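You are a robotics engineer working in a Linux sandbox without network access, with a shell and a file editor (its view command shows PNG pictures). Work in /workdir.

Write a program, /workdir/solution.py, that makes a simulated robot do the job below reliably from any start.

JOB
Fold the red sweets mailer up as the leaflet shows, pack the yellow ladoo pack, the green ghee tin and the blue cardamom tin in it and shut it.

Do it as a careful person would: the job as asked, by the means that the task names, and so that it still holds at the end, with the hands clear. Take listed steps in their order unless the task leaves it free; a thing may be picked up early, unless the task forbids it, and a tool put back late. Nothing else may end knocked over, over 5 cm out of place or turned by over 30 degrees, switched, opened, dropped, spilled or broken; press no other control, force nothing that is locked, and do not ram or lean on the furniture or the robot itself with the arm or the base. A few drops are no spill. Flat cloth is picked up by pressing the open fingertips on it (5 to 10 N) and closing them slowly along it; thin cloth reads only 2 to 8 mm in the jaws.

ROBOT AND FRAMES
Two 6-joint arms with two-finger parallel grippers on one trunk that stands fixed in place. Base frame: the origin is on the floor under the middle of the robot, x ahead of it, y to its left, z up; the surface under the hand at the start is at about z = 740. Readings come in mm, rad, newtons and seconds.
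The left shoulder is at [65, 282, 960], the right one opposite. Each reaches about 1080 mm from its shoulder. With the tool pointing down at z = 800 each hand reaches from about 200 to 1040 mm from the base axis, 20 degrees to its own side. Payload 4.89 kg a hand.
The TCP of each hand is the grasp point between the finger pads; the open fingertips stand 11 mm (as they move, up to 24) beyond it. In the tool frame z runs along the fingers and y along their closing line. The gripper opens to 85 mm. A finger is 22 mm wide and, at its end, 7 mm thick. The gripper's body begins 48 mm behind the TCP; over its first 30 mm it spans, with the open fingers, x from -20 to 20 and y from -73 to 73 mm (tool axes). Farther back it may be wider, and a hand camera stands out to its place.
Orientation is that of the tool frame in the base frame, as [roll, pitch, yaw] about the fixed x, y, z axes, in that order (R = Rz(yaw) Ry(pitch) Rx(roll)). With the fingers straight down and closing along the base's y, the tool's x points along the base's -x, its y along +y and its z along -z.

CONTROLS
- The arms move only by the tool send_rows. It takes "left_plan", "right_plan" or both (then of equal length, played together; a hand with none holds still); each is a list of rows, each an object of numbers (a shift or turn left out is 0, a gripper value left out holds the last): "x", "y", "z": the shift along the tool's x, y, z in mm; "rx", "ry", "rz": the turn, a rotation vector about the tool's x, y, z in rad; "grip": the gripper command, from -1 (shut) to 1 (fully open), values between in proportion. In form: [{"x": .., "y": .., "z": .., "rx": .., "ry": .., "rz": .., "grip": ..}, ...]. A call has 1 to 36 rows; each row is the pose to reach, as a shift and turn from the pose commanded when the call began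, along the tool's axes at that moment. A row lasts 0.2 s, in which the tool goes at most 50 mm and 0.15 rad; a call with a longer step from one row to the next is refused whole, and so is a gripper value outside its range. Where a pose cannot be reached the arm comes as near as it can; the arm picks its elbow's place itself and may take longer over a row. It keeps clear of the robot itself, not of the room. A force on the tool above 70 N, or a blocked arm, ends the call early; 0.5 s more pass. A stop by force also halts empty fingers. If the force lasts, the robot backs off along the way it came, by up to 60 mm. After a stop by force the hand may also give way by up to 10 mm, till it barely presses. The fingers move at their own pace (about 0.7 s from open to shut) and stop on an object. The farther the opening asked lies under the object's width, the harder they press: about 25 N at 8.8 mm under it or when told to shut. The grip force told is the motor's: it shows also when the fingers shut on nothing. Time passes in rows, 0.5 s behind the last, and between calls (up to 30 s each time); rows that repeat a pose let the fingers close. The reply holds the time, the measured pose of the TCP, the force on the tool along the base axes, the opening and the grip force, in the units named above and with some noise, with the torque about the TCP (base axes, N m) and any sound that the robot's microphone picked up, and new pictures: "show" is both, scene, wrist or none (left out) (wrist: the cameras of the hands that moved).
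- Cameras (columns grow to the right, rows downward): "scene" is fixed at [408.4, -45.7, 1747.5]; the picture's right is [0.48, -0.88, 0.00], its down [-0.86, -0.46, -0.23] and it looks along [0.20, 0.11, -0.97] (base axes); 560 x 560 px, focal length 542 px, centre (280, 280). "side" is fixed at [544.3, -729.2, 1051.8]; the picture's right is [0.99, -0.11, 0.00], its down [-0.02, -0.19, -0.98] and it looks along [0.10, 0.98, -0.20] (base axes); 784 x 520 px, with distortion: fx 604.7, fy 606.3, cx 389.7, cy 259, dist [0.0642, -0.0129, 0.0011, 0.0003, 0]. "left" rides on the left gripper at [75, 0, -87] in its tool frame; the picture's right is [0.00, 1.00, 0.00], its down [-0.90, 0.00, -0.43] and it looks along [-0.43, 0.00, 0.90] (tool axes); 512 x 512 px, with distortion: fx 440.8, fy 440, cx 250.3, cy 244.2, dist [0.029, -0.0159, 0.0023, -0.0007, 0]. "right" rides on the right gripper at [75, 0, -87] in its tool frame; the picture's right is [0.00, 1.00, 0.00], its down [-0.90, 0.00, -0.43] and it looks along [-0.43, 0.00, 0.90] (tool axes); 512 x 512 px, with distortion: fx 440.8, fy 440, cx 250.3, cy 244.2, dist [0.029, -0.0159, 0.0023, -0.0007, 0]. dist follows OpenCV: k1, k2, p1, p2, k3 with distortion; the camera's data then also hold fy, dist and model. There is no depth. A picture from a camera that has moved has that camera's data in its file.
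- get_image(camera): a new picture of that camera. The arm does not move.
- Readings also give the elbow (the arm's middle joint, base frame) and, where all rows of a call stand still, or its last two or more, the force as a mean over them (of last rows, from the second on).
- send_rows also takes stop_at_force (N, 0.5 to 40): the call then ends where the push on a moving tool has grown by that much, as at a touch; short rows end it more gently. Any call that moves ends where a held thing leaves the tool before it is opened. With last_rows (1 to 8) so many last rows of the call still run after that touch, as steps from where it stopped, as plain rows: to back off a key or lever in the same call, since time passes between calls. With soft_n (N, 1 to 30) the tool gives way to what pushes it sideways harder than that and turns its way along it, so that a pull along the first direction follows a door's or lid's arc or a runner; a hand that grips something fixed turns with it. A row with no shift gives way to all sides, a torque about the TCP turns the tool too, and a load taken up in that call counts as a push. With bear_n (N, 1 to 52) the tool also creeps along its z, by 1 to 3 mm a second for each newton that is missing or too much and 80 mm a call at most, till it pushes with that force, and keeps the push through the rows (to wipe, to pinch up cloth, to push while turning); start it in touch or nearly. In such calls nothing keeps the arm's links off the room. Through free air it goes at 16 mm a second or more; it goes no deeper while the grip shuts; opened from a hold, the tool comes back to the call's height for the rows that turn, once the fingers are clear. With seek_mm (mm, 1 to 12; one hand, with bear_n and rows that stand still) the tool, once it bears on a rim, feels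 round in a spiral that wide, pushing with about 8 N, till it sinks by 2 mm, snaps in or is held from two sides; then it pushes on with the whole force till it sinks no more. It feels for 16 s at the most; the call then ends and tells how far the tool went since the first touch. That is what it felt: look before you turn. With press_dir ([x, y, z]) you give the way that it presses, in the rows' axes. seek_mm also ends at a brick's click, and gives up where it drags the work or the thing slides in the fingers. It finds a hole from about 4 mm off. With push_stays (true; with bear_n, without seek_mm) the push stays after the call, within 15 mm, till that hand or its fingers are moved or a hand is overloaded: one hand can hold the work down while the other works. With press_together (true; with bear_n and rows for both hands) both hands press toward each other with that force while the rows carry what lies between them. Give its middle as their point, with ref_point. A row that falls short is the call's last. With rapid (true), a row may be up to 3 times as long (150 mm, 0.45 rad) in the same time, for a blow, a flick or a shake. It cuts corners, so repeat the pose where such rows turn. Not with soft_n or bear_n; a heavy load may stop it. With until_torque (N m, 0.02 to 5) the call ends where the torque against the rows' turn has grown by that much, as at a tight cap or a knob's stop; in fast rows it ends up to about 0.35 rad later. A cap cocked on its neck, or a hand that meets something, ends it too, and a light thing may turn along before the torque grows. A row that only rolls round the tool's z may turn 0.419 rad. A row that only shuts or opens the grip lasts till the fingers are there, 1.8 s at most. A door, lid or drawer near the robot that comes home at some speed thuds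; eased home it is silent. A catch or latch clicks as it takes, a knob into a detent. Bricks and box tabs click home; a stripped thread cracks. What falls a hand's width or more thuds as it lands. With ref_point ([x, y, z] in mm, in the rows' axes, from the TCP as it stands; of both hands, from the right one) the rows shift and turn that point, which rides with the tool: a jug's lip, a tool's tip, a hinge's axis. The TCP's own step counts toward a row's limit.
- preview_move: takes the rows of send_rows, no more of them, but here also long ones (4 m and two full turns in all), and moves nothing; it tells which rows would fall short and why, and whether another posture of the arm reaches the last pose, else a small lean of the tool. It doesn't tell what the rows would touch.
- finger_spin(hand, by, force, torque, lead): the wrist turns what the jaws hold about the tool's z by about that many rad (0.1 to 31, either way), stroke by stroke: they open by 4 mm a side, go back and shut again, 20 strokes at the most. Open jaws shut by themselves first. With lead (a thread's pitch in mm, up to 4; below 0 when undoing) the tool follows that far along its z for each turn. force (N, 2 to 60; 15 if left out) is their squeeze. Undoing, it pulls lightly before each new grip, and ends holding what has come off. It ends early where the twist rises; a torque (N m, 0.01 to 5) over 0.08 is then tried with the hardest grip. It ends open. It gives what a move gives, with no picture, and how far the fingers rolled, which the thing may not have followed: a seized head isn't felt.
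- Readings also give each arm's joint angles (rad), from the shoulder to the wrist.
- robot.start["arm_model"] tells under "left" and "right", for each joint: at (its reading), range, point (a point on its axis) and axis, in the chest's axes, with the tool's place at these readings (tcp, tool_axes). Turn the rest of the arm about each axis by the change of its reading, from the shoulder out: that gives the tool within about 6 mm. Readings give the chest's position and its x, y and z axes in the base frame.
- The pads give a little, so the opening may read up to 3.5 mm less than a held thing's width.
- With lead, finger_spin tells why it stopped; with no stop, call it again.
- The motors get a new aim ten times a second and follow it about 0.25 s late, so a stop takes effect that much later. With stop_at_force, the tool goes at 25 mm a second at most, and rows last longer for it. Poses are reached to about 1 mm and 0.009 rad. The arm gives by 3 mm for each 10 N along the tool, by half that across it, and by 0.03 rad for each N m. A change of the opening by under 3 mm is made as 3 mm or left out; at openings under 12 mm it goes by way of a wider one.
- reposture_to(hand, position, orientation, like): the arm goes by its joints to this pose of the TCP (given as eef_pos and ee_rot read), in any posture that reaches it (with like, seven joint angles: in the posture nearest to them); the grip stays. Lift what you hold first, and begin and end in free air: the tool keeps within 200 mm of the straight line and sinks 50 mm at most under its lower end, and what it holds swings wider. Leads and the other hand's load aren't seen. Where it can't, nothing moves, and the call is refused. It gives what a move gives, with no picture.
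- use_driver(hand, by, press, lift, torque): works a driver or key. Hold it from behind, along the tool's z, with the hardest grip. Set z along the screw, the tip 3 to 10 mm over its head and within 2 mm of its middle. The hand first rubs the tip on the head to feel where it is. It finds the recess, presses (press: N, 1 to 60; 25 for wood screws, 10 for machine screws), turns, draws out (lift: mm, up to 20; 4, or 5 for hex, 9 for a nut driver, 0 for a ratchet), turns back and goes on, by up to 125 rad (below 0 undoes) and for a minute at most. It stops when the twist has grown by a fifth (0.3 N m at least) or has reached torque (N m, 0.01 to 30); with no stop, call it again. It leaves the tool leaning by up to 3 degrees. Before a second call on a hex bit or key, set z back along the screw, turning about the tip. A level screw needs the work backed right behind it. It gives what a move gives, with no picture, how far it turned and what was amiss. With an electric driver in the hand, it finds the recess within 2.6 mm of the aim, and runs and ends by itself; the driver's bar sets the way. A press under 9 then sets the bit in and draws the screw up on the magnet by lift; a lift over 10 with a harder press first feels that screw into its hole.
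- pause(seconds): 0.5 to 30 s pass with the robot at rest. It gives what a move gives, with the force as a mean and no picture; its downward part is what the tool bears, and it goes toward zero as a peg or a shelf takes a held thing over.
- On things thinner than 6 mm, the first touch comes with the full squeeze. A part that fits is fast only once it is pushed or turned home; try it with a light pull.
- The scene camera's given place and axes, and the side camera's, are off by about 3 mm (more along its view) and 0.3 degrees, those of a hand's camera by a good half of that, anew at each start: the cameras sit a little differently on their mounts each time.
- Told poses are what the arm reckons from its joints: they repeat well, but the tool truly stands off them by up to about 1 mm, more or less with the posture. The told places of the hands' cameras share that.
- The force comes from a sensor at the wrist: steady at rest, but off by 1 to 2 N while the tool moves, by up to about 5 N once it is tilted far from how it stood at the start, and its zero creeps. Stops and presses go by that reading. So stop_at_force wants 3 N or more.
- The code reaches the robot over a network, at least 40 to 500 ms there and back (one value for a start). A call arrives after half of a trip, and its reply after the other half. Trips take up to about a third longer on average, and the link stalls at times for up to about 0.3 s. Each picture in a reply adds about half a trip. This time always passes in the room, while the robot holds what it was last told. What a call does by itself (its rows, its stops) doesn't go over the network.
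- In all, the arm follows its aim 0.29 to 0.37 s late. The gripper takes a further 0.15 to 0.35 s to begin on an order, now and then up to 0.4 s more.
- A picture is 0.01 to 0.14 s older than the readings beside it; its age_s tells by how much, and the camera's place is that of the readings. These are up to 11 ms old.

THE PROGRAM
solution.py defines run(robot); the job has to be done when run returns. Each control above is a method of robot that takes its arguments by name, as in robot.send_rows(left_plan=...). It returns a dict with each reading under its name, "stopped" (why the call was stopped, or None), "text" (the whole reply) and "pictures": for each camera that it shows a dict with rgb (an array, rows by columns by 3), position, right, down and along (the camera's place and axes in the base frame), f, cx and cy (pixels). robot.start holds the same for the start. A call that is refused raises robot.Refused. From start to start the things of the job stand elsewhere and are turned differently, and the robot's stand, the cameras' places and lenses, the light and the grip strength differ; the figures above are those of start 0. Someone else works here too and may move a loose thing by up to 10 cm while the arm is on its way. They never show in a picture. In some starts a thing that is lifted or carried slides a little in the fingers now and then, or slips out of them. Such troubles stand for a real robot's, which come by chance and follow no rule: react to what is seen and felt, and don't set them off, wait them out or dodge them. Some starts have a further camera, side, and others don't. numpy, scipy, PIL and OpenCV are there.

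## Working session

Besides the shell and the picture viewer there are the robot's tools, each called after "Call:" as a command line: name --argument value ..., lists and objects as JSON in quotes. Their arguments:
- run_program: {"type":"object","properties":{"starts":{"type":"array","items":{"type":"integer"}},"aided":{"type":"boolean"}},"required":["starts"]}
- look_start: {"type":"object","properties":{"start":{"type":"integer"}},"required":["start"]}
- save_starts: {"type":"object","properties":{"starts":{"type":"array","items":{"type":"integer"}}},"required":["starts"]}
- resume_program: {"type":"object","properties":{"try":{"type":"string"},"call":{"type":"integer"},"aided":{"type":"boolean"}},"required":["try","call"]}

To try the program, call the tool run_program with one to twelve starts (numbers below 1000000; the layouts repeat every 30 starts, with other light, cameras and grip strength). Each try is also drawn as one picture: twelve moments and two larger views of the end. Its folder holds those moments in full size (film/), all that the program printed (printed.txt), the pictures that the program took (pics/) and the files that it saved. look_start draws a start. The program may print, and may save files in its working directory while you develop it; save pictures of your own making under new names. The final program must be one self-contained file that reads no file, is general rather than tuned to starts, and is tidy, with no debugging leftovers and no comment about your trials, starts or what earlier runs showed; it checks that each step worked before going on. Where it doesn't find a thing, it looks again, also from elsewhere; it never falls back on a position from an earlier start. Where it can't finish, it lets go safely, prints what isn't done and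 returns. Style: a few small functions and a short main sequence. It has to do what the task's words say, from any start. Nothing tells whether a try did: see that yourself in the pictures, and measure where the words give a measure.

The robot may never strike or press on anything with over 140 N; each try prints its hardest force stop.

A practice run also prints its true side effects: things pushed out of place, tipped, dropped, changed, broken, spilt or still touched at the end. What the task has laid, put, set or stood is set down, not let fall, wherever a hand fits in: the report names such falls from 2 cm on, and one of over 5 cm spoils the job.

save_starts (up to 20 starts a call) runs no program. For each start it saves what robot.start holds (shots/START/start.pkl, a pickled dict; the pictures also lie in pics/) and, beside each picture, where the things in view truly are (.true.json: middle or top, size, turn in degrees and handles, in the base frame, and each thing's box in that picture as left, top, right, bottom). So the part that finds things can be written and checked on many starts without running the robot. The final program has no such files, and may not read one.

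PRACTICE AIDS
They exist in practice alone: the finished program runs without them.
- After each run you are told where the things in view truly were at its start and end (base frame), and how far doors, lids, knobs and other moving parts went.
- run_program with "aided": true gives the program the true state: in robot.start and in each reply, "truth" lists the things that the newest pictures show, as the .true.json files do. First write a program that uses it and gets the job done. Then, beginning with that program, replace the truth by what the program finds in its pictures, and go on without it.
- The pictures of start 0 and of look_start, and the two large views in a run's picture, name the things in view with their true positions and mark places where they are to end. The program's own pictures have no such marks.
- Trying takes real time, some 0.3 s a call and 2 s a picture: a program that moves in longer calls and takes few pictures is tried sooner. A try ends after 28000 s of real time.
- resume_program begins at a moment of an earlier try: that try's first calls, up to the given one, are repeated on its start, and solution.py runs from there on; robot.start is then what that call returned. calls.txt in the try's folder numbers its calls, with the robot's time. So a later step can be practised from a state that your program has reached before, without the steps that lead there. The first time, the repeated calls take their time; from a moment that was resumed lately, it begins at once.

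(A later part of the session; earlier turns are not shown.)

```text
truly, at the start (base frame, mm): red sweets mailer middle [491.0, 125.0, 753.0], turned -90.0 degrees; yellow ladoo pack middle [602.0, -189.0, 770.0], turned 64.0 degrees; red sweets mailer inside top [495.0, 125.0, 755.0], turned -90.0 degrees; green ghee tin middle [598.0, -312.0, 763.0], turned 79.0 degrees; blue cardamom tin middle [491.0, -218.0, 767.0], turned 17.0 degrees; red sweets mailer back wall middle [582.0, 125.0, 753.0], turned to -0.0 degrees (shut 90.0, open 0.0); pale packing board middle [574.0, 50.0, 746.0], turned -90.0 degrees; red sweets mailer right back ear middle [580.0, 9.0, 753.0], turned to 0.0 degrees (shut 90.0, open 0.0); red sweets mailer left back ear middle [580.0, 241.0, 753.0], turned to 0.0 degrees (shut 90.0, open 0.0); red sweets mailer lid middle [670.0, 125.0, 753.0], turned to 0.0 degrees (shut 90.0, open 0.0); red sweets mailer right outer wall middle [491.0, 0.0, 753.0], turned to 0.0 degrees (shut 90.0, open 0.0); red sweets mailer left outer wall middle [491.0, 250.0, 753.0], turned to 0.0 degrees (shut 90.0, open 0.0); red sweets mailer front wall middle [401.0, 125.0, 753.0], turned to 0.0 degrees (shut 90.0, open 0.0); red sweets mailer right lid wing middle [671.0, 20.0, 753.0], turned to 0.0 degrees (shut 90.0, open 0.0); red sweets mailer left lid wing middle [671.0, 231.0, 753.0], turned to 0.0 degrees (shut 90.0, open 0.0); red sweets mailer right wall top middle [491.0, -35.0, 753.0], turned to -0.0 degrees (shut 90.0, open 0.0)
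truly, at the end (base frame, mm): red sweets mailer middle [600.0, 127.0, 753.0], turned -89.0 degrees; yellow ladoo pack middle [606.0, 124.0, 773.0], turned 1.0 degrees; red sweets mailer inside top [604.0, 128.0, 755.0], turned -89.0 degrees; green ghee tin middle [591.0, 176.0, 773.0], turned 94.0 degrees; blue cardamom tin middle [595.0, 76.0, 770.0], turned 18.0 degrees; red sweets mailer right wall top middle [602.0, 37.0, 816.0], turned to 92.0 degrees (shut 90.0, open 0.0); red sweets mailer left wall top middle [599.0, 218.0, 816.0], turned to 90.7 degrees (shut 90.0, open 0.0); red sweets mailer right outer wall middle [602.0, 34.0, 785.0], turned to 89.6 degrees (shut 90.0, open 0.0); red sweets mailer left outer wall middle [599.0, 221.0, 785.0], turned to 89.6 degrees (shut 90.0, open 0.0); red sweets mailer right lid wing middle [602.0, 45.0, 791.0], turned to 89.0 degrees (shut 90.0, open 0.0); red sweets mailer right inner wall middle [602.0, 41.0, 785.0], turned to 87.4 degrees (shut 90.0, open 0.0); red sweets mailer right front ear middle [569.0, 37.0, 784.0], turned to 89.5 degrees (shut 90.0, open 0.0); red sweets mailer right back ear middle [634.0, 38.0, 783.0], turned to 89.5 degrees (shut 90.0, open 0.0); red sweets mailer left lid wing middle [600.0, 210.0, 791.0], turned to 89.0 degrees (shut 90.0, open 0.0); red sweets mailer left inner wall middle [599.0, 214.0, 785.0], turned to 88.6 degrees (shut 90.0, open 0.0); red sweets mailer left front ear middle [566.0, 217.0, 784.0], turned to 89.5 degrees (shut 90.0, open 0.0)
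truly, parts that move: red sweets mailer back wall turns from 90 (shut) to 0 (open) degrees: -0 at the start, -0 to 92.3 on the way, 91.1 at the end; red sweets mailer right back ear turns from 90 (shut) to 0 (open) degrees: 0 at the start, 0 to 171.2 on the way, 89.5 at the end; red sweets mailer left back ear turns from 90 (shut) to 0 (open) degrees: 0 at the start, 0 to 171.1 on the way, 89.5 at the end; red sweets mailer lid turns from 90 (shut) to 0 (open) degrees: 0 at the start, -48.3 to 91.2 on the way, 91.2 at the end; red sweets mailer right outer wall turns from 90 (shut) to 0 (open) degrees: 0 at the start, 0 to 90.5 on the way, 89.6 at the end; red sweets mailer left outer wall turns from 90 (shut) to 0 (open) degrees: 0 at the start, 0 to 90.4 on the way, 89.6 at the end; red sweets mailer front wall turns from 90 (shut) to 0 (open) degrees: 0 at the start, 0 to 137.5 on the way, 89.3 at the end; red sweets mailer right lid wing turns from 90 (shut) to 0 (open) degrees: 0 at the start, -0.1 to 96.2 on the way, 89 at the end

start 187: the program ran to its end; ended at 788 s after 392 calls; force stops 0; side effects: none; picture: runs/086_start187/film.png
truly, at the start (base frame, mm): red sweets mailer middle [522.0, 244.0, 753.0], turned -73.0 degrees; yellow ladoo pack middle [443.0, -63.0, 770.0], turned -27.0 degrees; red sweets mailer inside top [526.0, 245.0, 755.0], turned -73.0 degrees; green ghee tin middle [442.0, -161.0, 764.0], turned -164.0 degrees; blue cardamom tin middle [705.0, -26.0, 767.0], turned 17.0 degrees; red sweets mailer back wall middle [609.0, 270.0, 753.0], turned to -0.0 degrees (shut 90.0, open 0.0); red sweets mailer left back ear middle [574.0, 381.0, 753.0], turned to 0.0 degrees (shut 90.0, open 0.0); red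 sweets mailer left outer wall middle [486.0, 363.0, 753.0], turned to 0.0 degrees (shut 90.0, open 0.0); pale packing board middle [581.0, 198.0, 746.0], turned -91.0 degrees; red sweets mailer lid middle [694.0, 296.0, 753.0], turned to 0.0 degrees (shut 90.0, open 0.0); red sweets mailer right inner wall middle [578.0, 58.0, 753.0], turned to -0.0 degrees (shut 90.0, open 0.0); red sweets mailer left wall top middle [476.0, 397.0, 753.0], turned to -0.0 degrees (shut 90.0, open 0.0); red sweets mailer left lid wing middle [664.0, 397.0, 753.0], turned to 0.0 degrees (shut 90.0, open 0.0); red sweets mailer right back ear middle [641.0, 159.0, 753.0], turned to 0.0 degrees (shut 90.0, open 0.0); red sweets mailer front wall middle [436.0, 218.0, 753.0], turned to 0.0 degrees (shut 90.0, open 0.0); red sweets mailer right outer wall middle [558.0, 124.0, 753.0], turned to 0.0 degrees (shut 90.0, open 0.0)
truly, at the end (base frame, mm): red sweets mailer middle [602.0, 143.0, 753.0], turned -89.0 degrees; yellow ladoo pack middle [605.0, 139.0, 773.0], turned 1.0 degrees; red sweets mailer inside top [606.0, 143.0, 755.0], turned -89.0 degrees; green ghee tin middle [595.0, 191.0, 773.0], turned 120.0 degrees; blue cardamom tin middle [597.0, 90.0, 770.0], turned 17.0 degrees; red sweets mailer right wall top middle [603.0, 53.0, 816.0], turned to 92.8 degrees (shut 90.0, open 0.0); red sweets mailer left wall top middle [600.0, 233.0, 816.0], turned to 91.4 degrees (shut 90.0, open 0.0); red sweets mailer right outer wall middle [603.0, 49.0, 785.0], turned to 89.6 degrees (shut 90.0, open 0.0); red sweets mailer left outer wall middle [600.0, 236.0, 785.0], turned to 89.6 degrees (shut 90.0, open 0.0); red sweets mailer right lid wing middle [604.0, 61.0, 791.0],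 turned to 89.0 degrees (shut 90.0, open 0.0); red sweets mailer right front ear middle [570.0, 52.0, 784.0], turned to 89.5 degrees (shut 90.0, open 0.0); red sweets mailer right inner wall middle [603.0, 57.0, 785.0], turned to 86.6 degrees (shut 90.0, open 0.0); red sweets mailer left lid wing middle [601.0, 225.0, 791.0], turned to 89.0 degrees (shut 90.0, open 0.0); red sweets mailer right back ear middle [635.0, 53.0, 783.0], turned to 89.5 degrees (shut 90.0, open 0.0); red sweets mailer left inner wall middle [600.0, 229.0, 785.0], turned to 87.9 degrees (shut 90.0, open 0.0); red sweets mailer left front ear middle [567.0, 232.0, 784.0], turned to 89.5 degrees (shut 90.0, open 0.0)
truly, parts that move: red sweets mailer back wall turns from 90 (shut) to 0 (open) degrees: -0 at the start, -0 to 92.3 on the way, 91.1 at the end; red sweets mailer left back ear turns from 90 (shut) to 0 (open) degrees: 0 at the start, 0 to 170.6 on the way, 89.5 at the end; red sweets mailer left outer wall turns from 90 (shut) to 0 (open) degrees: 0 at the start, 0 to 90.4 on the way, 89.6 at the end; red sweets mailer lid turns from 90 (shut) to 0 (open) degrees: 0 at the start, -46.2 to 91.2 on the way, 91.2 at the end; red sweets mailer right inner wall turns from 90 (shut) to 0 (open) degrees: -0 at the start, -0 to 119.3 on the way, 86.6 at the end; red sweets mailer left wall top turns from 90 (shut) to 0 (open) degrees: -0 at the start, -0 to 94 on the way, 91.4 at the end; red sweets mailer left lid wing turns from 90 (shut) to 0 (open) degrees: 0 at the start, -0.7 to 96.1 on the way, 89 at the end; red sweets mailer right back ear turns from 90 (shut) to 0 (open) degrees: 0 at the start, 0 to 171.2 on the way, 89.5 at the end

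start 198: the program ran to its end; ended at 765 s after 381 calls; force stops 0; side effects: none; picture: runs/086_start198/film.png
truly, at the start (base frame, mm): red sweets mailer middle [449.0, 163.0, 753.0], turned -91.0 degrees; yellow ladoo pack middle [630.0, -81.0, 770.0], turned -12.0 degrees; red sweets mailer inside top [453.0, 163.0, 755.0], turned -91.0 degrees; green ghee tin middle [538.0, -57.0, 770.0], turned -171.0 degrees; blue cardamom tin middle [363.0, -45.0, 767.0], turned -85.0 degrees; red sweets mailer right inner wall middle [447.0, -31.0, 753.0], turned to -0.0 degrees (shut 90.0, open 0.0); red sweets mailer left lid wing middle [631.0, 266.0, 753.0], turned to 0.0 degrees (shut 90.0, open 0.0); red sweets mailer right wall top middle [447.0, 3.0, 753.0], turned to -0.0 degrees (shut 90.0, open 0.0); red sweets mailer left back ear middle [540.0, 278.0, 753.0], turned to 0.0 degrees (shut 90.0, open 0.0); red sweets mailer right back ear middle [537.0, 46.0, 753.0], turned to 0.0 degrees (shut 90.0, open 0.0); teal t-shirt middle [878.0, 440.0, 775.0], its own corners (two of the hem, then the upper outer ends) [[797.0, 445.0, 742.0], [873.0, 463.0, 741.0], [894.0, 342.0, 741.0], [817.0, 513.0, 743.0]], the middle of its top edge [970.0, 387.0, 742.0], 17% lying open; red sweets mailer right outer wall middle [448.0, 38.0, 753.0], turned to 0.0 degrees (shut 90.0, open 0.0); red sweets mailer tuck flap middle [714.0, 160.0, 753.0], turned to 0.0 degrees (shut 90.0, open 0.0); red sweets mailer lid middle [629.0, 161.0, 753.0], turned to 0.0 degrees (shut 90.0, open 0.0); red sweets mailer right lid wing middle [628.0, 56.0, 753.0], turned to 0.0 degrees (shut 90.0, open 0.0); red sweets mailer back wall middle [540.0, 162.0, 753.0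], turned to -0.0 degrees (shut 90.0, open 0.0)
truly, at the end (base frame, mm): red sweets mailer middle [600.0, 142.0, 753.0], turned -89.0 degrees; yellow ladoo pack middle [602.0, 139.0, 773.0], turned 1.0 degrees; red sweets mailer inside top [604.0, 142.0, 755.0], turned -89.0 degrees; green ghee tin middle [592.0, 189.0, 773.0], turned -172.0 degrees; blue cardamom tin middle [596.0, 91.0, 770.0], turned -83.0 degrees; red sweets mailer right wall top middle [602.0, 52.0, 816.0], turned to 92.5 degrees (shut 90.0, open 0.0); red sweets mailer left wall top middle [598.0, 232.0, 817.0], turned to 86.2 degrees (shut 90.0, open 0.0); red sweets mailer right outer wall middle [602.0, 49.0, 785.0], turned to 89.6 degrees (shut 90.0, open 0.0); red sweets mailer right lid wing middle [603.0, 60.0, 791.0], turned to 89.0 degrees (shut 90.0, open 0.0); red sweets mailer left outer wall middle [598.0, 236.0, 785.0], turned to 89.6 degrees (shut 90.0, open 0.0); red sweets mailer right inner wall middle [602.0, 56.0, 785.0], turned to 86.9 degrees (shut 90.0, open 0.0); red sweets mailer right front ear middle [569.0, 51.0, 784.0], turned to 89.5 degrees (shut 90.0, open 0.0); red sweets mailer right back ear middle [634.0, 53.0, 783.0], turned to 89.5 degrees (shut 90.0, open 0.0); red sweets mailer left lid wing middle [599.0, 224.0, 791.0], turned to 89.0 degrees (shut 90.0, open 0.0); red sweets mailer left inner wall middle [598.0, 228.0, 786.0], turned to 93.1 degrees (shut 90.0, open 0.0); red sweets mailer left front ear middle [565.0, 232.0, 784.0], turned to 89.5 degrees (shut 90.0, open 0.0)
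truly, parts that move: red sweets mailer right inner wall turns from 90 (shut) to 0 (open) degrees: -0 at the start, -0 to 110.1 on the way, 86.9 at the end; red sweets mailer left lid wing turns from 90 (shut) to 0 (open) degrees: 0 at the start, -0.4 to 95.7 on the way, 89 at the end; red sweets mailer right wall top turns from 90 (shut) to 0 (open) degrees: -0 at the start, -0 to 98.2 on the way, 92.5 at the end; red sweets mailer left back ear turns from 90 (shut) to 0 (open) degrees: 0 at the start, 0 to 171.9 on the way, 89.5 at the end; red sweets mailer right back ear turns from 90 (shut) to 0 (open) degrees: 0 at the start, 0 to 171.9 on the way, 89.5 at the end; red sweets mailer right outer wall turns from 90 (shut) to 0 (open) degrees: 0 at the start, 0 to 90.5 on the way, 89.6 at the end; red sweets mailer tuck flap turns from 90 (shut) to 0 (open) degrees: 0 at the start, 0 to 117.4 on the way, 88.3 at the end; red sweets mailer lid turns from 90 (shut) to 0 (open) degrees: 0 at the start, -47.6 to 91.2 on the way, 91.2 at the end

start 209: the program ran to its end; ended at 691 s after 349 calls; force stops 0; side effects: none; picture: runs/086_start209/film.png
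truly, at the start (base frame, mm): red sweets mailer middle [542.0, 188.0, 753.0], turned -60.0 degrees; yellow ladoo pack middle [669.0, -228.0, 770.0], turned -128.0 degrees; red sweets mailer inside top [545.0, 190.0, 755.0], turned -60.0 degrees; green ghee tin middle [416.0, -299.0, 770.0], turned -26.0 degrees; blue cardamom tin middle [530.0, -127.0, 767.0], turned 52.0 degrees; red sweets mailer back wall middle [620.0, 234.0, 753.0], turned to -0.0 degrees (shut 90.0, open 0.0); red sweets mailer lid middle [696.0, 279.0, 753.0], turned to 0.0 degrees (shut 90.0, open 0.0); red sweets mailer right back ear middle [677.0, 133.0, 753.0], turned to 0.0 degrees (shut 90.0, open 0.0); red sweets mailer right lid wing middle [750.0, 188.0, 753.0], turned to 0.0 degrees (shut 90.0, open 0.0); red sweets mailer left lid wing middle [644.0, 370.0, 753.0], turned to 0.0 degrees (shut 90.0, open 0.0); red sweets mailer left back ear middle [560.0, 333.0, 753.0], turned to 0.0 degrees (shut 90.0, open 0.0); red sweets mailer tuck flap middle [770.0, 322.0, 753.0], turned to 0.0 degrees (shut 90.0, open 0.0); red sweets mailer right outer wall middle [605.0, 80.0, 753.0], turned to 0.0 degrees (shut 90.0, open 0.0); red sweets mailer left outer wall middle [478.0, 296.0, 753.0], turned to 0.0 degrees (shut 90.0, open 0.0); red sweets mailer right wall top middle [622.0, 50.0, 753.0], turned to -0.0 degrees (shut 90.0, open 0.0); red sweets mailer left wall top middle [461.0, 326.0, 753.0], turned to -0.0 degrees (shut 90.0, open 0.0)
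truly, at the end (base frame, mm): red sweets mailer middle [601.0, 114.0, 753.0], turned -89.0 degrees; yellow ladoo pack middle [603.0, 112.0, 773.0], turned -179.0 degrees; red sweets mailer inside top [605.0, 114.0, 755.0], turned -89.0 degrees; green ghee tin middle [591.0, 164.0, 773.0], turned -24.0 degrees; blue cardamom tin middle [593.0, 64.0, 770.0], turned 53.0 degrees; red sweets mailer right wall top middle [603.0, 24.0, 816.0], turned to 90.7 degrees (shut 90.0, open 0.0); red sweets mailer left wall top middle [599.0, 204.0, 817.0], turned to 87.8 degrees (shut 90.0, open 0.0); red sweets mailer right outer wall middle [603.0, 20.0, 785.0], turned to 89.6 degrees (shut 90.0, open 0.0); red sweets mailer right lid wing middle [603.0, 32.0, 791.0], turned to 89.0 degrees (shut 90.0, open 0.0); red sweets mailer left outer wall middle [599.0, 207.0, 785.0], turned to 89.6 degrees (shut 90.0, open 0.0); red sweets mailer right inner wall middle [603.0, 27.0, 785.0], turned to 88.6 degrees (shut 90.0, open 0.0); red sweets mailer right front ear middle [569.0, 23.0, 784.0], turned to 89.5 degrees (shut 90.0, open 0.0); red sweets mailer right back ear middle [635.0, 24.0, 783.0], turned to 89.5 degrees (shut 90.0, open 0.0); red sweets mailer left lid wing middle [600.0, 196.0, 791.0], turned to 89.0 degrees (shut 90.0, open 0.0); red sweets mailer left inner wall middle [599.0, 200.0, 786.0], turned to 91.5 degrees (shut 90.0, open 0.0); red sweets mailer left front ear middle [566.0, 203.0, 784.0], turned to 89.5 degrees (shut 90.0, open 0.0)
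truly, parts that move: red sweets mailer back wall turns from 90 (shut) to 0 (open) degrees: -0 at the start, -0 to 91.5 on the way, 91.1 at the end; red sweets mailer lid turns from 90 (shut) to 0 (open) degrees: 0 at the start, -46.8 to 91.2 on the way, 91.2 at the end; red sweets mailer right back ear turns from 90 (shut) to 0 (open) degrees: 0 at the start, 0 to 172 on the way, 89.5 at the end; red sweets mailer right lid wing turns from 90 (shut) to 0 (open) degrees: 0 at the start, -0.2 to 97.1 on the way, 89 at the end; red sweets mailer left lid wing turns from 90 (shut) to 0 (open) degrees: 0 at the start, 0 to 96.7 on the way, 89 at the end; red sweets mailer left back ear turns from 90 (shut) to 0 (open) degrees: 0 at the start, 0 to 170.1 on the way, 89.5 at the end; red sweets mailer tuck flap turns from 90 (shut) to 0 (open) degrees: 0 at the start, -0.1 to 115.8 on the way, 88.4 at the end; red sweets mailer right outer wall turns from 90 (shut) to 0 (open) degrees: 0 at the start, 0 to 90.5 on the way, 89.6 at the end

start 230: the program ran to its end; ended at 734 s after 358 calls; force stops 0; side effects: none; picture: runs/086_start230/film.png
truly, at the start (base frame, mm): red sweets mailer middle [499.0, 224.0, 753.0], turned -91.0 degrees; yellow ladoo pack middle [641.0, -5.0, 770.0], turned 170.0 degrees; red sweets mailer inside top [503.0, 224.0, 755.0], turned -91.0 degrees; green ghee tin middle [498.0, -206.0, 765.0], turned 168.0 degrees; blue cardamom tin middle [410.0, -166.0, 767.0], turned 100.0 degrees; red sweets mailer left back ear middle [590.0, 339.0, 753.0], turned to 0.0 degrees (shut 90.0, open 0.0); red sweets mailer left lid wing middle [681.0, 327.0, 753.0], turned to 0.0 degrees (shut 90.0, open 0.0); red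 sweets mailer back wall middle [590.0, 223.0, 753.0], turned to -0.0 degrees (shut 90.0, open 0.0); red sweets mailer left outer wall middle [501.0, 349.0, 753.0], turned to 0.0 degrees (shut 90.0, open 0.0); red sweets mailer left wall top middle [501.0, 384.0, 753.0], turned to -0.0 degrees (shut 90.0, open 0.0); red sweets mailer lid middle [678.0, 221.0, 753.0], turned to 0.0 degrees (shut 90.0, open 0.0); red sweets mailer left inner wall middle [502.0, 418.0, 753.0], turned to -0.0 degrees (shut 90.0, open 0.0); red sweets mailer tuck flap middle [764.0, 220.0, 753.0], turned to 0.0 degrees (shut 90.0, open 0.0); red sweets mailer right inner wall middle [496.0, 30.0, 753.0], turned to -0.0 degrees (shut 90.0, open 0.0); pale packing board middle [581.0, 148.0, 746.0], turned -91.0 degrees; red sweets mailer left front ear middle [412.0, 342.0, 753.0], turned to -0.0 degrees (shut 90.0, open 0.0)
truly, at the end (base frame, mm): red sweets mailer middle [599.0, 144.0, 753.0], turned -89.0 degrees; yellow ladoo pack middle [601.0, 141.0, 773.0], turned -179.0 degrees; red sweets mailer inside top [603.0, 144.0, 755.0], turned -89.0 degrees; green ghee tin middle [590.0, 192.0, 773.0], turned 178.0 degrees; blue cardamom tin middle [592.0, 92.0, 770.0], turned 100.0 degrees; red sweets mailer right wall top middle [601.0, 53.0, 816.0], turned to 92.4 degrees (shut 90.0, open 0.0); red sweets mailer left wall top middle [598.0, 234.0, 817.0], turned to 90.1 degrees (shut 90.0, open 0.0); red sweets mailer right outer wall middle [601.0, 50.0, 785.0], turned to 89.6 degrees (shut 90.0, open 0.0); red sweets mailer right lid wing middle [601.0, 61.0, 791.0], turned to 89.0 degrees (shut 90.0, open 0.0); red sweets mailer right front ear middle [568.0, 53.0, 784.0],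 turned to 89.5 degrees (shut 90.0, open 0.0); red sweets mailer right inner wall middle [601.0, 57.0, 785.0], turned to 86.9 degrees (shut 90.0, open 0.0); red sweets mailer left outer wall middle [598.0, 237.0, 785.0], turned to 89.6 degrees (shut 90.0, open 0.0); red sweets mailer right back ear middle [633.0, 54.0, 783.0], turned to 89.5 degrees (shut 90.0, open 0.0); red sweets mailer left lid wing middle [598.0, 226.0, 791.0], turned to 89.0 degrees (shut 90.0, open 0.0); red sweets mailer left inner wall middle [598.0, 230.0, 786.0], turned to 89.3 degrees (shut 90.0, open 0.0); red sweets mailer left front ear middle [564.0, 233.0, 784.0], turned to 89.5 degrees (shut 90.0, open 0.0)
truly, parts that move: red sweets mailer left back ear turns from 90 (shut) to 0 (open) degrees: 0 at the start, 0 to 171.4 on the way, 89.5 at the end; red sweets mailer left lid wing turns from 90 (shut) to 0 (open) degrees: 0 at the start, -0.5 to 95.8 on the way, 89 at the end; red sweets mailer back wall turns from 90 (shut) to 0 (open) degrees: -0 at the start, -0 to 92.3 on the way, 91.1 at the end; red sweets mailer left outer wall turns from 90 (shut) to 0 (open) degrees: 0 at the start, 0 to 90.5 on the way, 89.6 at the end; red sweets mailer left wall top turns from 90 (shut) to 0 (open) degrees: -0 at the start, -0 to 92.5 on the way, 90.1 at the end; red sweets mailer lid turns from 90 (shut) to 0 (open) degrees: 0 at the start, -42.3 to 91.2 on the way, 91.2 at the end; red sweets mailer left inner wall turns from 90 (shut) to 0 (open) degrees: -0 at the start, -0 to 127.9 on the way, 89.3 at the end; red sweets mailer tuck flap turns from 90 (shut) to 0 (open) degrees: 0 at the start, -0.4 to 117.8 on the way, 88.4 at the end
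```

```bash
cd /workdir && for d in runs/086_start*; do echo "== $d: $(cat $d/printed.txt | head -5)"; done; ls runs/086_start121 runs/086_start121/film; cat mont.py
```

```text
== runs/086_start121: 
== runs/086_start132: 
== runs/086_start143: 
== runs/086_start154: 
== runs/086_start165: 
== runs/086_start176: 
== runs/086_start187: 
== runs/086_start198: 
== runs/086_start209: 
== runs/086_start230: 
runs/086_start121:
calls.txt
film
film.png
pics
printed.txt
solution.py

runs/086_start121/film:
00_0s.png
01_27s.png
02_67s.png
03_96s.png
04_139s.png
05_180s.png
06_256s.png
07_320s.png
08_446s.png
09_551s.png
10_724s.png
11_778s.png
import sys
from PIL import Image, ImageDraw
def mont(files,out,cols=3,scale=1.0):
    ims=[Image.open(f).convert('RGB') for f in files]
    ims=[i.resize((int(i.width*scale),int(i.height*scale)),Image.LANCZOS) for i in ims]
    w=max(i.width for i in ims);h=max(i.height for i in ims)
    cols=min(cols,len(ims))
    W=Image.new('RGB',(w*cols,h*((len(ims)+cols-1)//cols)))
    for k,i in enumerate(ims):
        ImageDraw.Draw(i).text((3,3),files[k].split('/')[-1],fill=(0,255,255))
        W.paste(i,((k%cols)*w,(k//cols)*h))
    W.save(out)
if __name__=='__main__':
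    mont(sys.argv[4:],sys.argv[1],int(sys.argv[2]),float(sys.argv[3]))
```

View /workdir/runs/086_start121/film.png

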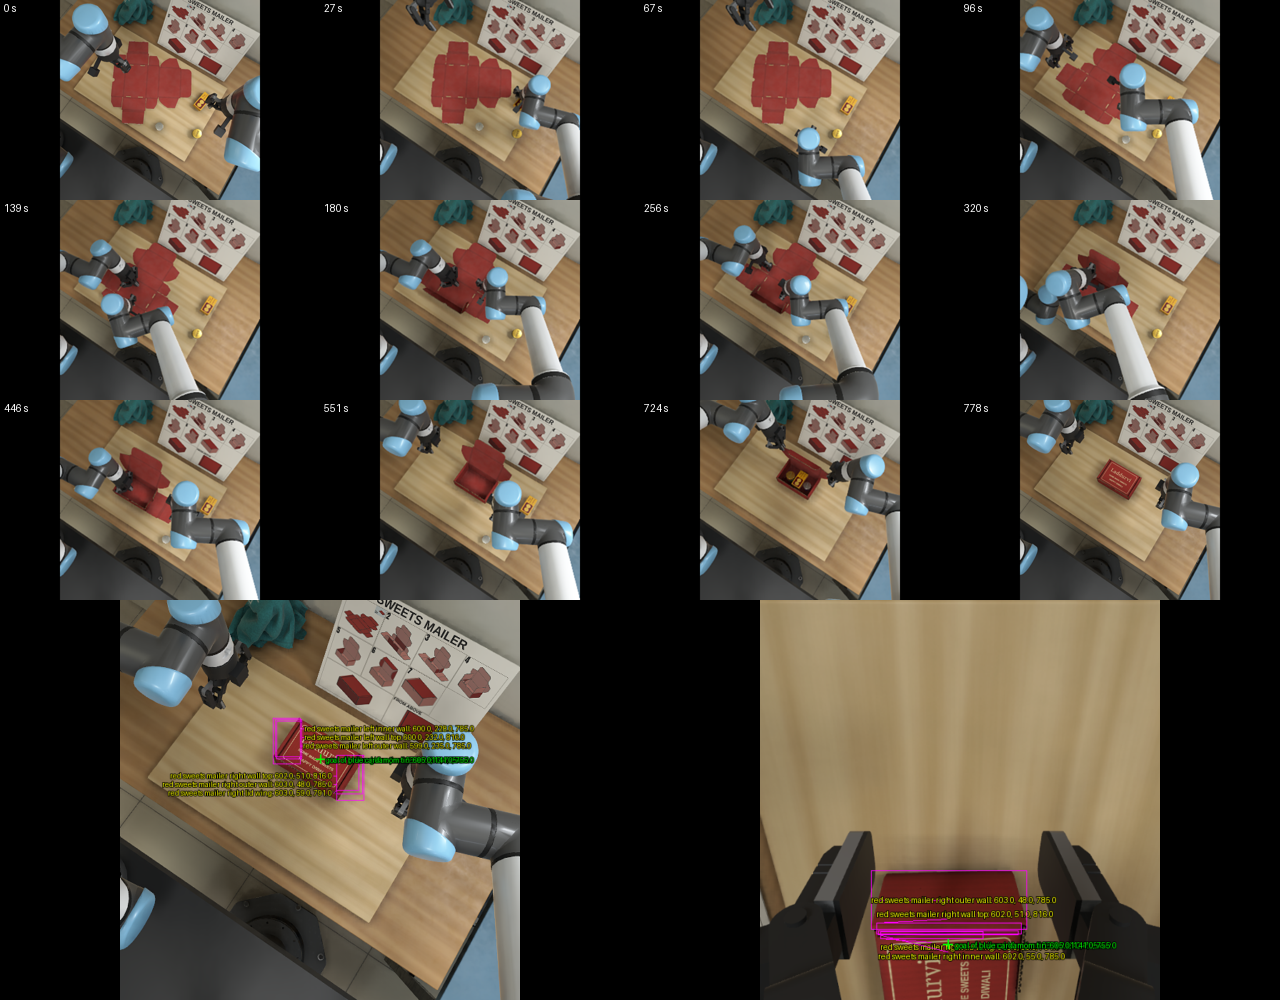

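```bash
cd /workdir && sed -n 400,760p solution.py
```

```text
    label = [v.on_level(np.argwhere(cv2.fillPoly(0 * v.red, [s[0]], 1) & (v.warm < -0.25))[:, ::-1], BOARD + 22)
             for v, s in zip(views, seen)]
    if "blue" in good.name and sum(map(len, label)) > 0.22 * sum(cv2.contourArea(s[0]) for s in seen):
        points = np.vstack([part - part.mean(0) for part in label if len(part)])      # it lies on its side, across the label's band
        band = np.degrees(np.angle(((points @ (1, 1j)) ** 2).sum())) / 2
        fits = [fit(90, (1, 1, 1, 0, 0, 0), band - yaw)]
    else:
        leaning = [fit(roll, 1) for roll in (0, -30, 30)] + [fit(90, (1, 1, 1, 0, 0, 1), swing) for swing in range(0, 180, 45)]
        fits = [fit(0, (1, 1, 0, 0, 0, 1))] + [(miss + 0.8, solid) for miss, solid in leaning]
    miss, (middle, axes) = min(fits, key=lambda f: f[0])
    size, up = good.size, axes[2, 2]
    if abs(up) < 0.5 and good.round:      # it lies on its side, and its lid is warmer than its label
        ends = [middle + size[0] / 2 * Z + end * axes[:, 2] * np.arange(5, 14)[:, None] for end in (1, -1)]
        up = np.subtract(*(sum(v.at(v.tint, end).mean() for v in views) for end in ends))
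    elif abs(up) < 0.5:      # the pack fits in on a narrow side too
        size, up, axes = size[[0, 2, 1]], -axes[2, 1], axes @ turn(X, 90)
    return Solid(middle, axes if up > 0 else axes @ turn(X, 180), size) if miss < 4 else None


# ---------------------------------------------------------------- laying the blank square

SHOULDER = {s: np.array([60, s * 420]) for s in HAND}


def overhead(side, place, height):
    """The pose in which a hand's camera looks straight down on a place."""
    return Pose(np.array([place[0], place[1] + 31 * side, BOARD + height - 111]), tool_axes(-side * Y, side * Y, 25), OPEN)


def survey(arms, find, name):
    """Look down on the table with both hands' cameras, from more places if need be, till a thing is found."""
    for x, y in ((590, 50), (520, 150), (660, 100)):
        arms.hop({s: overhead(s, (x, y + 190 * s), 580) for s in HAND}, wait=2)
        if found := find([arms.look(s) for s in HAND]):
            return found
    raise GiveUp(f"the {name} was not found")


def calibrate(arms, box):
    """Correct the mounts of both hands' cameras by three views each of the flat blank. Returns its frame."""
    views = {s: [] for s in HAND}
    for x, y, camera in ((30, 170, -Y), (0, 150, -X), (0, 230, Y)):
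        arms.hop({s: box.pose((x, s * y, 170), tool_axes(camera * (1, s, 1)), OPEN) for s in HAND}, wait=2)
        for s in HAND:
            views[s].append(arms.look(s))
    return fit_mailer(views[LEFT], box, FLAT, calibrate=True) and fit_mailer(views[RIGHT], box, FLAT, calibrate=True)


def between(start, end, part):
    """The blank's frame part of the way from one place to another, turning about its middle."""
    yaw = start.yaw + part * wrap(end.yaw - start.yaw)
    middle = (1 - part) * start.world(60 * X) + part * end.world(60 * X)
    return Frame(middle - turn(Z, yaw) @ (60 * X), yaw)


def plan_stroke(start, end):
    """Choose how far to slide the blank in one go, and in which corner of its outline the left fingertip goes."""
    def worth(stroke):
        way, corner = stroke
        tips = {s: np.array([box.world(s * corner * (71, 149, 0))[:2] for box in way]) for s in HAND}
        reach = max(np.linalg.norm(tips[s] - SHOULDER[s], axis=1).max() for s in HAND)
        apart = min(np.linalg.norm(tips[s] + t * (SHOULDER[s] - tips[s]) - tips[-s], axis=1).min()
                    for s in HAND for t in np.linspace(0, 1, 20))
        crossed, swing = (tips[RIGHT] - tips[LEFT])[:, 1].max(), way[-1].yaw - start.yaw
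        on_ears = corner[0] * corner[1] * swing < -5      # the tips would only glance along the ears' ends
        part = (abs(swing) + np.linalg.norm(way[-1].origin - start.origin)) / 100
        return part * (0.3 if on_ears else 1) - reach / 1e4 - max(0, reach - 905, 90 - apart, crossed - 120, abs(swing) - 65)

    ways = [[between(start, end, p) for p in np.linspace(0, part, 13)] for part in (1, 0.75, 0.5, 0.35, 0.2)]
    return max(((way, np.array([x, y, 0])) for way in ways for x in (1, -1) for y in (1, -1)), key=worth)


def slide_blank(arms, start, end):
    """Catch the flat blank between two fingertips in opposite corners of its outline, and slide it toward a place."""
    way, corner = plan_stroke(start, end)
    axes = tool_axes(-X if cos(way[6].yaw) > 0 else X)

    def at(box, side, play=1.5, z=0.3):
        return box.pose(side * corner * (71 + play, 149.2 + play, 0) + z * Z, axes)

    arms.hop({s: at(start, s, 9, 12) for s in HAND}, wait=2)
    arms.move({s: [at(start, s, 9)] * 2 + [at(start, s)] for s in HAND}, step=5, wait=1)
    arms.move({s: [at(box, s) for box in way] for s in HAND}, wait=2)
    arms.travel({s: [at(way[-1], s, 5), at(way[-1], s, 5, 40)] for s in HAND}, step=15, wait=0)


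def packing_place(box):
    """Where both hands reach round the lid."""
    return Frame((578, min(box.origin[1], 145), BOARD), 0)


def lay_square(arms, board):
    """Bring the blank, lid away from the robot, to where both hands reach all its flaps. Returns its frame."""
    far = np.interp(board.origin[0], (524, 684), (0, 1))
    x = board.origin[0] - 54 - 26 * far
    place = Frame((x, min(board.origin[1] + 80, np.interp(x, (465, 510), (175, 245))), BOARD), 8 * far)
    for _ in tries("the blank can't be laid square", 10):
        box = survey(arms, find_blank, "mailer")
        swept = [between(box, place, part).world(SWEPT) for part in np.linspace(0, 1, 13)]
        make_room(arms, board, swept + [place.world(WORK_ZONE), packing_place(place).world(TRAY_ZONE)])
        if np.linalg.norm(box.origin - place.origin) > 10 or abs(wrap(box.yaw - place.yaw)) > 4:
            slide_blank(arms, box, place)
        elif box := calibrate(arms, box):
            return box


# ---------------------------------------------------------------- folding the tray

# A panel that lies flat: the hand that raises it, its outward direction, a point of its crease,
# its length from there, the push that grips its free edge, and the step at which that edge is lifted.
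Flap = namedtuple("Flap", "hand out crease length push step")
FRONT_WALL = Flap(RIGHT, -X, np.array([-59, -28, 0]), 63, 11.5, 1.2)
BACK_EAR = {s: Flap(s, s * Y, np.array([83, s * 90, 0]), 54.5, 5, 6) for s in HAND}
SIDE_WALL = {s: Flap(s, s * Y, np.array([0, s * 161, 0]), 62.4, 5, 6) for s in HAND}
HOOK = 44.0          # opening of a hand that works with its outer finger alone


def keep_pressing(arms, side, force, idle):
    """Leave a hand pressing down with a force, and with none sideways."""
    arms.bear(side, -Z, force, wait=4, push_stays=True)
    slack = (arms.force(side) - idle) * (1, 1, 0) / STIFFNESS
    arms.bear(side, -Z, force, [shifted(arms.aim[side], slack)], wait=3, push_stays=True)


def hold(arms, box, side, spot, lean=20, force=28):
    """Press the mailer on the board with one hand's shut fingertips, and leave the hand there."""
    axes = tool_axes(side * Y, side * Y, lean)
    arms.hop({side: box.pose((*spot, 15), axes)}, wait=2)
    idle = arms.force(side)
    if not arms.touch(side, -16 * Z, 4, step=2.5):
        raise GiveUp("the mailer's floor is not where it was seen")
    keep_pressing(arms, side, force, idle)


def retire(arms, box, *sides):
    """Lift hands straight up, then park them on their own sides."""
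    arms.hop({s: box.pose((0, s * 230, 170), tool_axes(s * Y), arms.aim[s].gap, fingertip(OPEN)) for s in sides}, wait=0)


def sight(arms, box, side, edges=SIDE_FLAP, x=0):
    """Measure the mailer from a hand's own side, by its flat side flap or other edges. Returns its frame and the view."""
    retire(arms, box, side)
    for attempt in tries("the mailer is no longer to be seen", 5):
        arms.travel({side: [box.pose((x, side * 230, 170 + 40 * attempt), tool_axes(side * Y), OPEN)]}, wait=3)
        view = arms.look(side)
        if seen := fit_mailer([view], box, edges[side]):
            return seen, view
        box = search_mailer(view, box, edges[side])


def behind(box, flap, angle, lean, depth=0.0, beyond=0.0):
    """The half-open hand with its outer finger's pad behind a flap, the tip a depth past the flap's free edge."""
    axes = tool_axes(-X if flap.out[1] else flap.hand * Y, flap.out, lean)
    ray, back = flap.out * cos(angle) + Z * sin(angle), flap.out * sin(angle) - Z * cos(angle)
    edge = flap.crease + 1.5 * (Z + back) + ray * (flap.length + beyond)
    return box.pose(edge + depth * (axes[:, 2] if angle + lean < 90 else -ray), axes, HOOK,
                    fingertip(HOOK, np.sign(axes[:, 1] @ flap.out)))


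def loosen(arms, box, flap, angle, attempt):
    """Lift a flat flap by the friction of a pad on its edge, so that it stays a little off the board.

    Returns how far the edge and the board were felt from where they were seen."""
    side, inward = flap.hand, -box.R @ flap.out
    arms.hop({side: shifted(behind(box, flap, 0, 8, beyond=4), 3 * Z)}, wait=3)
    idle = arms.force(side)
    arms.lean_on(side, -Z, 1.8, idle, first=3.5)
    push = arms.lean_on(side, inward, flap.push + 1 + 1.5 * attempt, idle, first=6)
    offset = arms.aim[side].p - behind(box, flap, 0, 8).p
    felt = np.clip(offset - inward * push / STIFFNESS + 0.5 * Z, -3, 3)
    lift = [shifted(behind(box, flap, a, 8, beyond=-a * flap.push / 250), offset) for a in np.linspace(0, angle, 9)[1:]]
    arms.move({side: lift}, flap.step, wait=1)
    arms.travel({side: [shifted(arms.aim[side], -16 * inward)]}, wait=0)
    return felt


def fold_over(arms, box, flap, end, attempt, lean=24):
    """Loosen a flat flap, get a finger under it and fold it to an angle."""
    side, felt = flap.hand, loosen(arms, box, flap, 28, attempt)
    arms.move({side: [shifted(behind(box, flap, 0, lean, beyond=6), felt + 2.6 * Z)]}, step=12, wait=1)
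    arc = [shifted(behind(box, flap, a, lean, np.clip(a / 5 + 3, 5, 13), -0.7), felt)
           for a in np.linspace(8, end, 22)]
    arms.move({side: arc[:6]}, step=12, wait=1)
    arms.move({side: arc[6:]}, step=12, wait=2)
    arms.move({side: arc[-3:6:-2] + [shifted(arc[7], box.R @ flap.out * 15)]}, step=30)


def fold_front_ear(arms, box, side, wall=72):
    """Sweep one finger round an ear of the raised front wall, and squeeze the ear against the wall."""
    up, inner = -X * cos(wall) + Z * sin(wall), X * sin(wall) + Z * cos(wall)

    def at(depth, y, height=26, gap=36):
        point = -59 * X + 1.5 * Z + depth * inner + side * y * Y + height * up
        return box.pose(point, tool_axes(side * Y, -X, np.interp(y, (105, 140), (90 - wall, 0))), gap)

    def round_ear(a):
        reach, finger = np.interp(a, (0, 45, 80), (40, 36, 25)), np.interp(a, (70, 110), (13, 0))
        return at(reach * sin(a) - 1.5 * cos(a) - finger - 18, 101 + reach * cos(a) + 1.5 * sin(a))

    sweep = [round_ear(a) for a in range(-10, 151, 10)] + [at(-8, 60)]
    arms.hop({side: at(-62, 141, 42)}, wait=0)
    arms.move({side: sweep[:7]}, step=12, wait=1)
    arms.move({side: sweep[7:]}, step=12, wait=1)
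    arms.move({side: [at(2, 58, gap=20), at(2, 58, gap=7)]}, wait=3)
    arms.move({side: [at(2, 58, gap=20)] * 2 + sweep[:7:-1]}, step=20)


def pinch(arms, goals, step=10):
    """Shut the jaws on card at {side: pose}. Where they miss it, open them, draw back and return False."""
    arms.move({s: [goal] for s, goal in goals.items()}, step, wait=4)
    held = all(arms.pose(s).gap > 1.5 for s in goals)
    if not held:
        for side in goals:
            let_go(arms, side, 30)
    return held


def raise_back_wall(arms, box):
    """Pinch the left back ear, swing the wall up by it and press the ear on the floor."""
    def at(angle, gap):
        spot = np.array([59, 90, 1.5]) + turn(Y, -angle) @ np.array([44, 0, 34])
        return box.pose(spot, tool_axes(-X, X, 58 - angle), gap, part=np.zeros(3))

    for _ in tries("the fingers miss the left back ear"):
        box, _ = sight(arms, box, LEFT)
        arms.hop({LEFT: shifted(at(0, 40), 45 * Z)}, wait=0)
        arms.move({LEFT: [at(0, 40)]}, step=15, wait=1)
        if pinch(arms, {LEFT: at(0, 0)}):
            break
    arms.move({LEFT: [at(a, 0) for a in (*range(6, 91, 6), 92)]}, wait=1)
    arms.lean_on(LEFT, -Z, 22, arms.force(LEFT), first=3)


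def tilt_lid_back(arms, box, angle=55):
    """Push the upright lid back, out of the way of the side walls and the goods."""
    axes = tool_axes(-Y, -X, 28)
    arc = [box.pose((46 + 92 * sin(a), 15, 66 + 92 * cos(a) + 8 * sin(a)), axes) for a in np.linspace(-12, angle, 9)]
    arms.hop({RIGHT: arc[0]}, arc[0].p[2] + 10 - BOARD, wait=0)
    arms.move({RIGHT: arc}, step=20, wait=1)
    arms.move({RIGHT: arc[-2:0:-2]}, step=40)


def press_ears(arms, box, side):
    """Draw the front wall upright by its ear, and hold both walls with the shut fingertips in the notch between two ears."""
    def at(wall):
        return box.pose(np.array([-54.3, side * 88, 1.5]) + turn(Y, wall) @ np.array([-48, 0, 47]), tool_axes(side * Y))

    arms.hop({side: shifted(at(62), 9 * Z)}, wait=2)
    idle = arms.force(side)
    if not arms.touch(side, -16 * Z, 3, step=2.5):
        raise GiveUp("the front ear is not where it was seen")
    arms.bear(side, -Z, 8, wait=3)
    sunk = (arms.aim[side].p - at(62).p) * Z
    notch = box.pose((0, side * 88, 44), tool_axes(side * Y))
    arms.bear(side, -Z, 8, [shifted(pose, sunk) for pose in [at(a) for a in range(64, 93, 2)] + [notch]], step=3, wait=3)
    keep_pressing(arms, side, 26, idle)


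def let_go(arms, side, gap=24, back=45):
    """Open the jaws and draw the hand back along its fingers."""
    opened = arms.pose(side)._replace(gap=gap)
    arms.move({side: [opened]}, wait=3)
    arms.travel({side: [shifted(opened, -back * opened.R[:, 2])]}, wait=0)


def stand_wall(arms, box, side):
    """Turn a side wall's inner half up, pinch it and carry the wall upright by it."""
    flap = SIDE_WALL[side]
    ray = lambda angle: flap.out * cos(angle) + Z * sin(angle)

    def at(outer, gap=0.0, grip=33):
        inner = 66 + 0.45 * (outer - 10)
        spot = 93.2 * flap.out + 1.5 * Z + 63 * ray(outer) + 6.9 * ray(0.63 * outer + 0.37 * inner) + grip * ray(inner)
        return shifted(box.pose(spot, tool_axes(-X, flap.out, 90 - inner), gap), felt)

    for attempt in tries(f"the {HAND[side]} wall can't be lifted"):
        felt = loosen(arms, box, flap, 50, attempt)
        arms.move({side: [shifted(behind(box, flap, 0, 24, beyond=6), felt + 2.6 * Z)]}, step=12, wait=1)
        hook = [shifted(behind(box, flap, a, 24, a / 3 + 3, -0.7), felt) for a in range(10, 61, 10)]
        arms.move({side: hook + hook[-1:] + [at(10, 24, 37)]}, step=12)
        if pinch(arms, {side: at(10, 0, 37)}):
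            break
    arms.move({side: [at(a) for a in range(16, 89, 6)]}, wait=1)
    arms.move({side: [at(a) for a in (76, 64, 52)]}, wait=1)
    let_go(arms, side, 30, 40)


def ease(arms, side, force, lift):
    """Lower a pressing hand's force, but lift it by no more than about so much."""
    limit = arms.pose(side).p[2] + lift
    while (excess := arms.force(side)[2] - force) > 0.5 and arms.pose(side).p[2] < limit:
        slack = arms.force(side) * (1, 1, 0) / STIFFNESS / 2
        arms.move({side: [shifted(arms.aim[side], slack + max(0.5, excess / 2.6) * Z)]}, step=3, wait=2)


def roll_wall(arms, box, side):
    """Turn the inner half of a standing side wall over the ears and down into the tray."""
    def at(y, z, lean=20, gap=62):
        return box.pose((8, side * y, z), tool_axes(-X, side * Y, lean), gap, fingertip(gap, -side))

    def over(angle, *hand):
        y = 92 - 7 * sin(angle / 3) - 44 * sin(angle) + 1.5 * cos(angle) + 5 * (angle < 90)
        return at(y, 64.5 + 7 * cos(angle / 3) + 44 * cos(angle) + 1.5 * sin(angle), *hand)

    arms.hop({side: at(185, 92)}, 165, wait=0)
    arms.move({side: [at(140, 98), at(115, 108)] + [over(a) for a in range(0, 71, 10)]}, step=15, wait=1)
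    if side == LEFT:      # the end walls, which the right hand holds in, have to let it pass
        ease(arms, RIGHT, 8, 1.5)
    down = [over(*hand) for hand in ((80,), (90, 20, 56), (100, 20, 54), (110, 18, 52), (120, 15, 48), (130, 12, 43), (140, 8, 38))]
    arms.move({side: down + [at(56, 22, 0, 39.5), at(51, 6.5, 0, 44)]}, step=8, wait=1)


def lock_wall(arms, box, side, clicks):
    """Pinch a rolled side wall low down, and press on its ridge with the palm till so many clicks have been heard."""
    def at(gap, z, lean=45):
        width = max(gap, 10)
        spot = (8 + lean * 0.45, side * (95 - width), z + 11 * sin(lean))
        return box.pose(spot, tool_axes(-X, -X, lean), gap, fingertip(width, -side))

    steps = [at(gap, 6.5, 0) for gap in (37, 30, 23, 16) for _ in range(3)]
    arms.move({side: steps + [at(17, 12, 0), at(17, 20), at(17, 20)]})
    idle, z = arms.force(side)[2], 20
    for attempt in tries(f"the {HAND[side]} wall doesn't lock", 5):
        for gap in (0, 15):      # the shut jaws keep the tabs over their slots, but also brake the wall
            z += 4 * (attempt > 0)
            arms.move({side: [at(gap, z)]}, wait=4)
            while (lack := 35 + 4 * attempt + idle - arms.force(side)[2]) > 2 and z > -14:
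                z -= min(lack / 3, 10)
                arms.move({side: [at(gap, z)]}, step=3, wait=2)
            if side == LEFT and (attempt, gap) == (0, 0):      # from now on the rolled wall holds the ears down
                ease(arms, RIGHT, 1.5, 2.5)
        if arms.clicks >= clicks:
            break
    arms.travel({side: [at(15, 14), at(22, 14), at(22, 14), at(22, 70, 15)]}, step=15, wait=0)


def fold_flap(arms, box, side, name, spot, fold):
    """Fold a flap, again if need be, till a spot that it covered is seen not to be red. Returns the mailer's frame."""
    for attempt in tries(f"the {name} doesn't stay folded", 4):
        fold(box, attempt)
        box, view = sight(arms, box, side, x=spot[0] / 2)
        if view.at(view.red, box.world([spot]), outside=1)[0] < 0.5:
            return box


def fold_ears(arms, box, side):
    box = fold_flap(arms, box, side, "front ear", (-68, side * 128, 30), lambda box, _: fold_front_ear(arms, box, side))
    return fold_flap(arms, box, side, "back ear", (83, side * 125, 3), lambda box, n: fold_over(arms, box, BACK_EAR[side], 170, n))


def fold_ends(arms, box):
    """Raise the front and back walls and turn their ears in. The right hand is left holding them by the right ears."""
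    hold(arms, box, LEFT, (35, 14), 28, 38)
    box, _ = sight(arms, box, RIGHT)
    box = fold_flap(arms, box, RIGHT, "front wall", (-107, -45, 3), lambda box, n: fold_over(arms, box, FRONT_WALL, 142, n))
    box = fold_ears(arms, box, RIGHT)
    retire(arms, box, LEFT)
    hold(arms, box, RIGHT, (30, -25))
    box = fold_ears(arms, sight(arms, box, LEFT)[0], LEFT)
    hold(arms, box, RIGHT, (-8, -30), 15)
```

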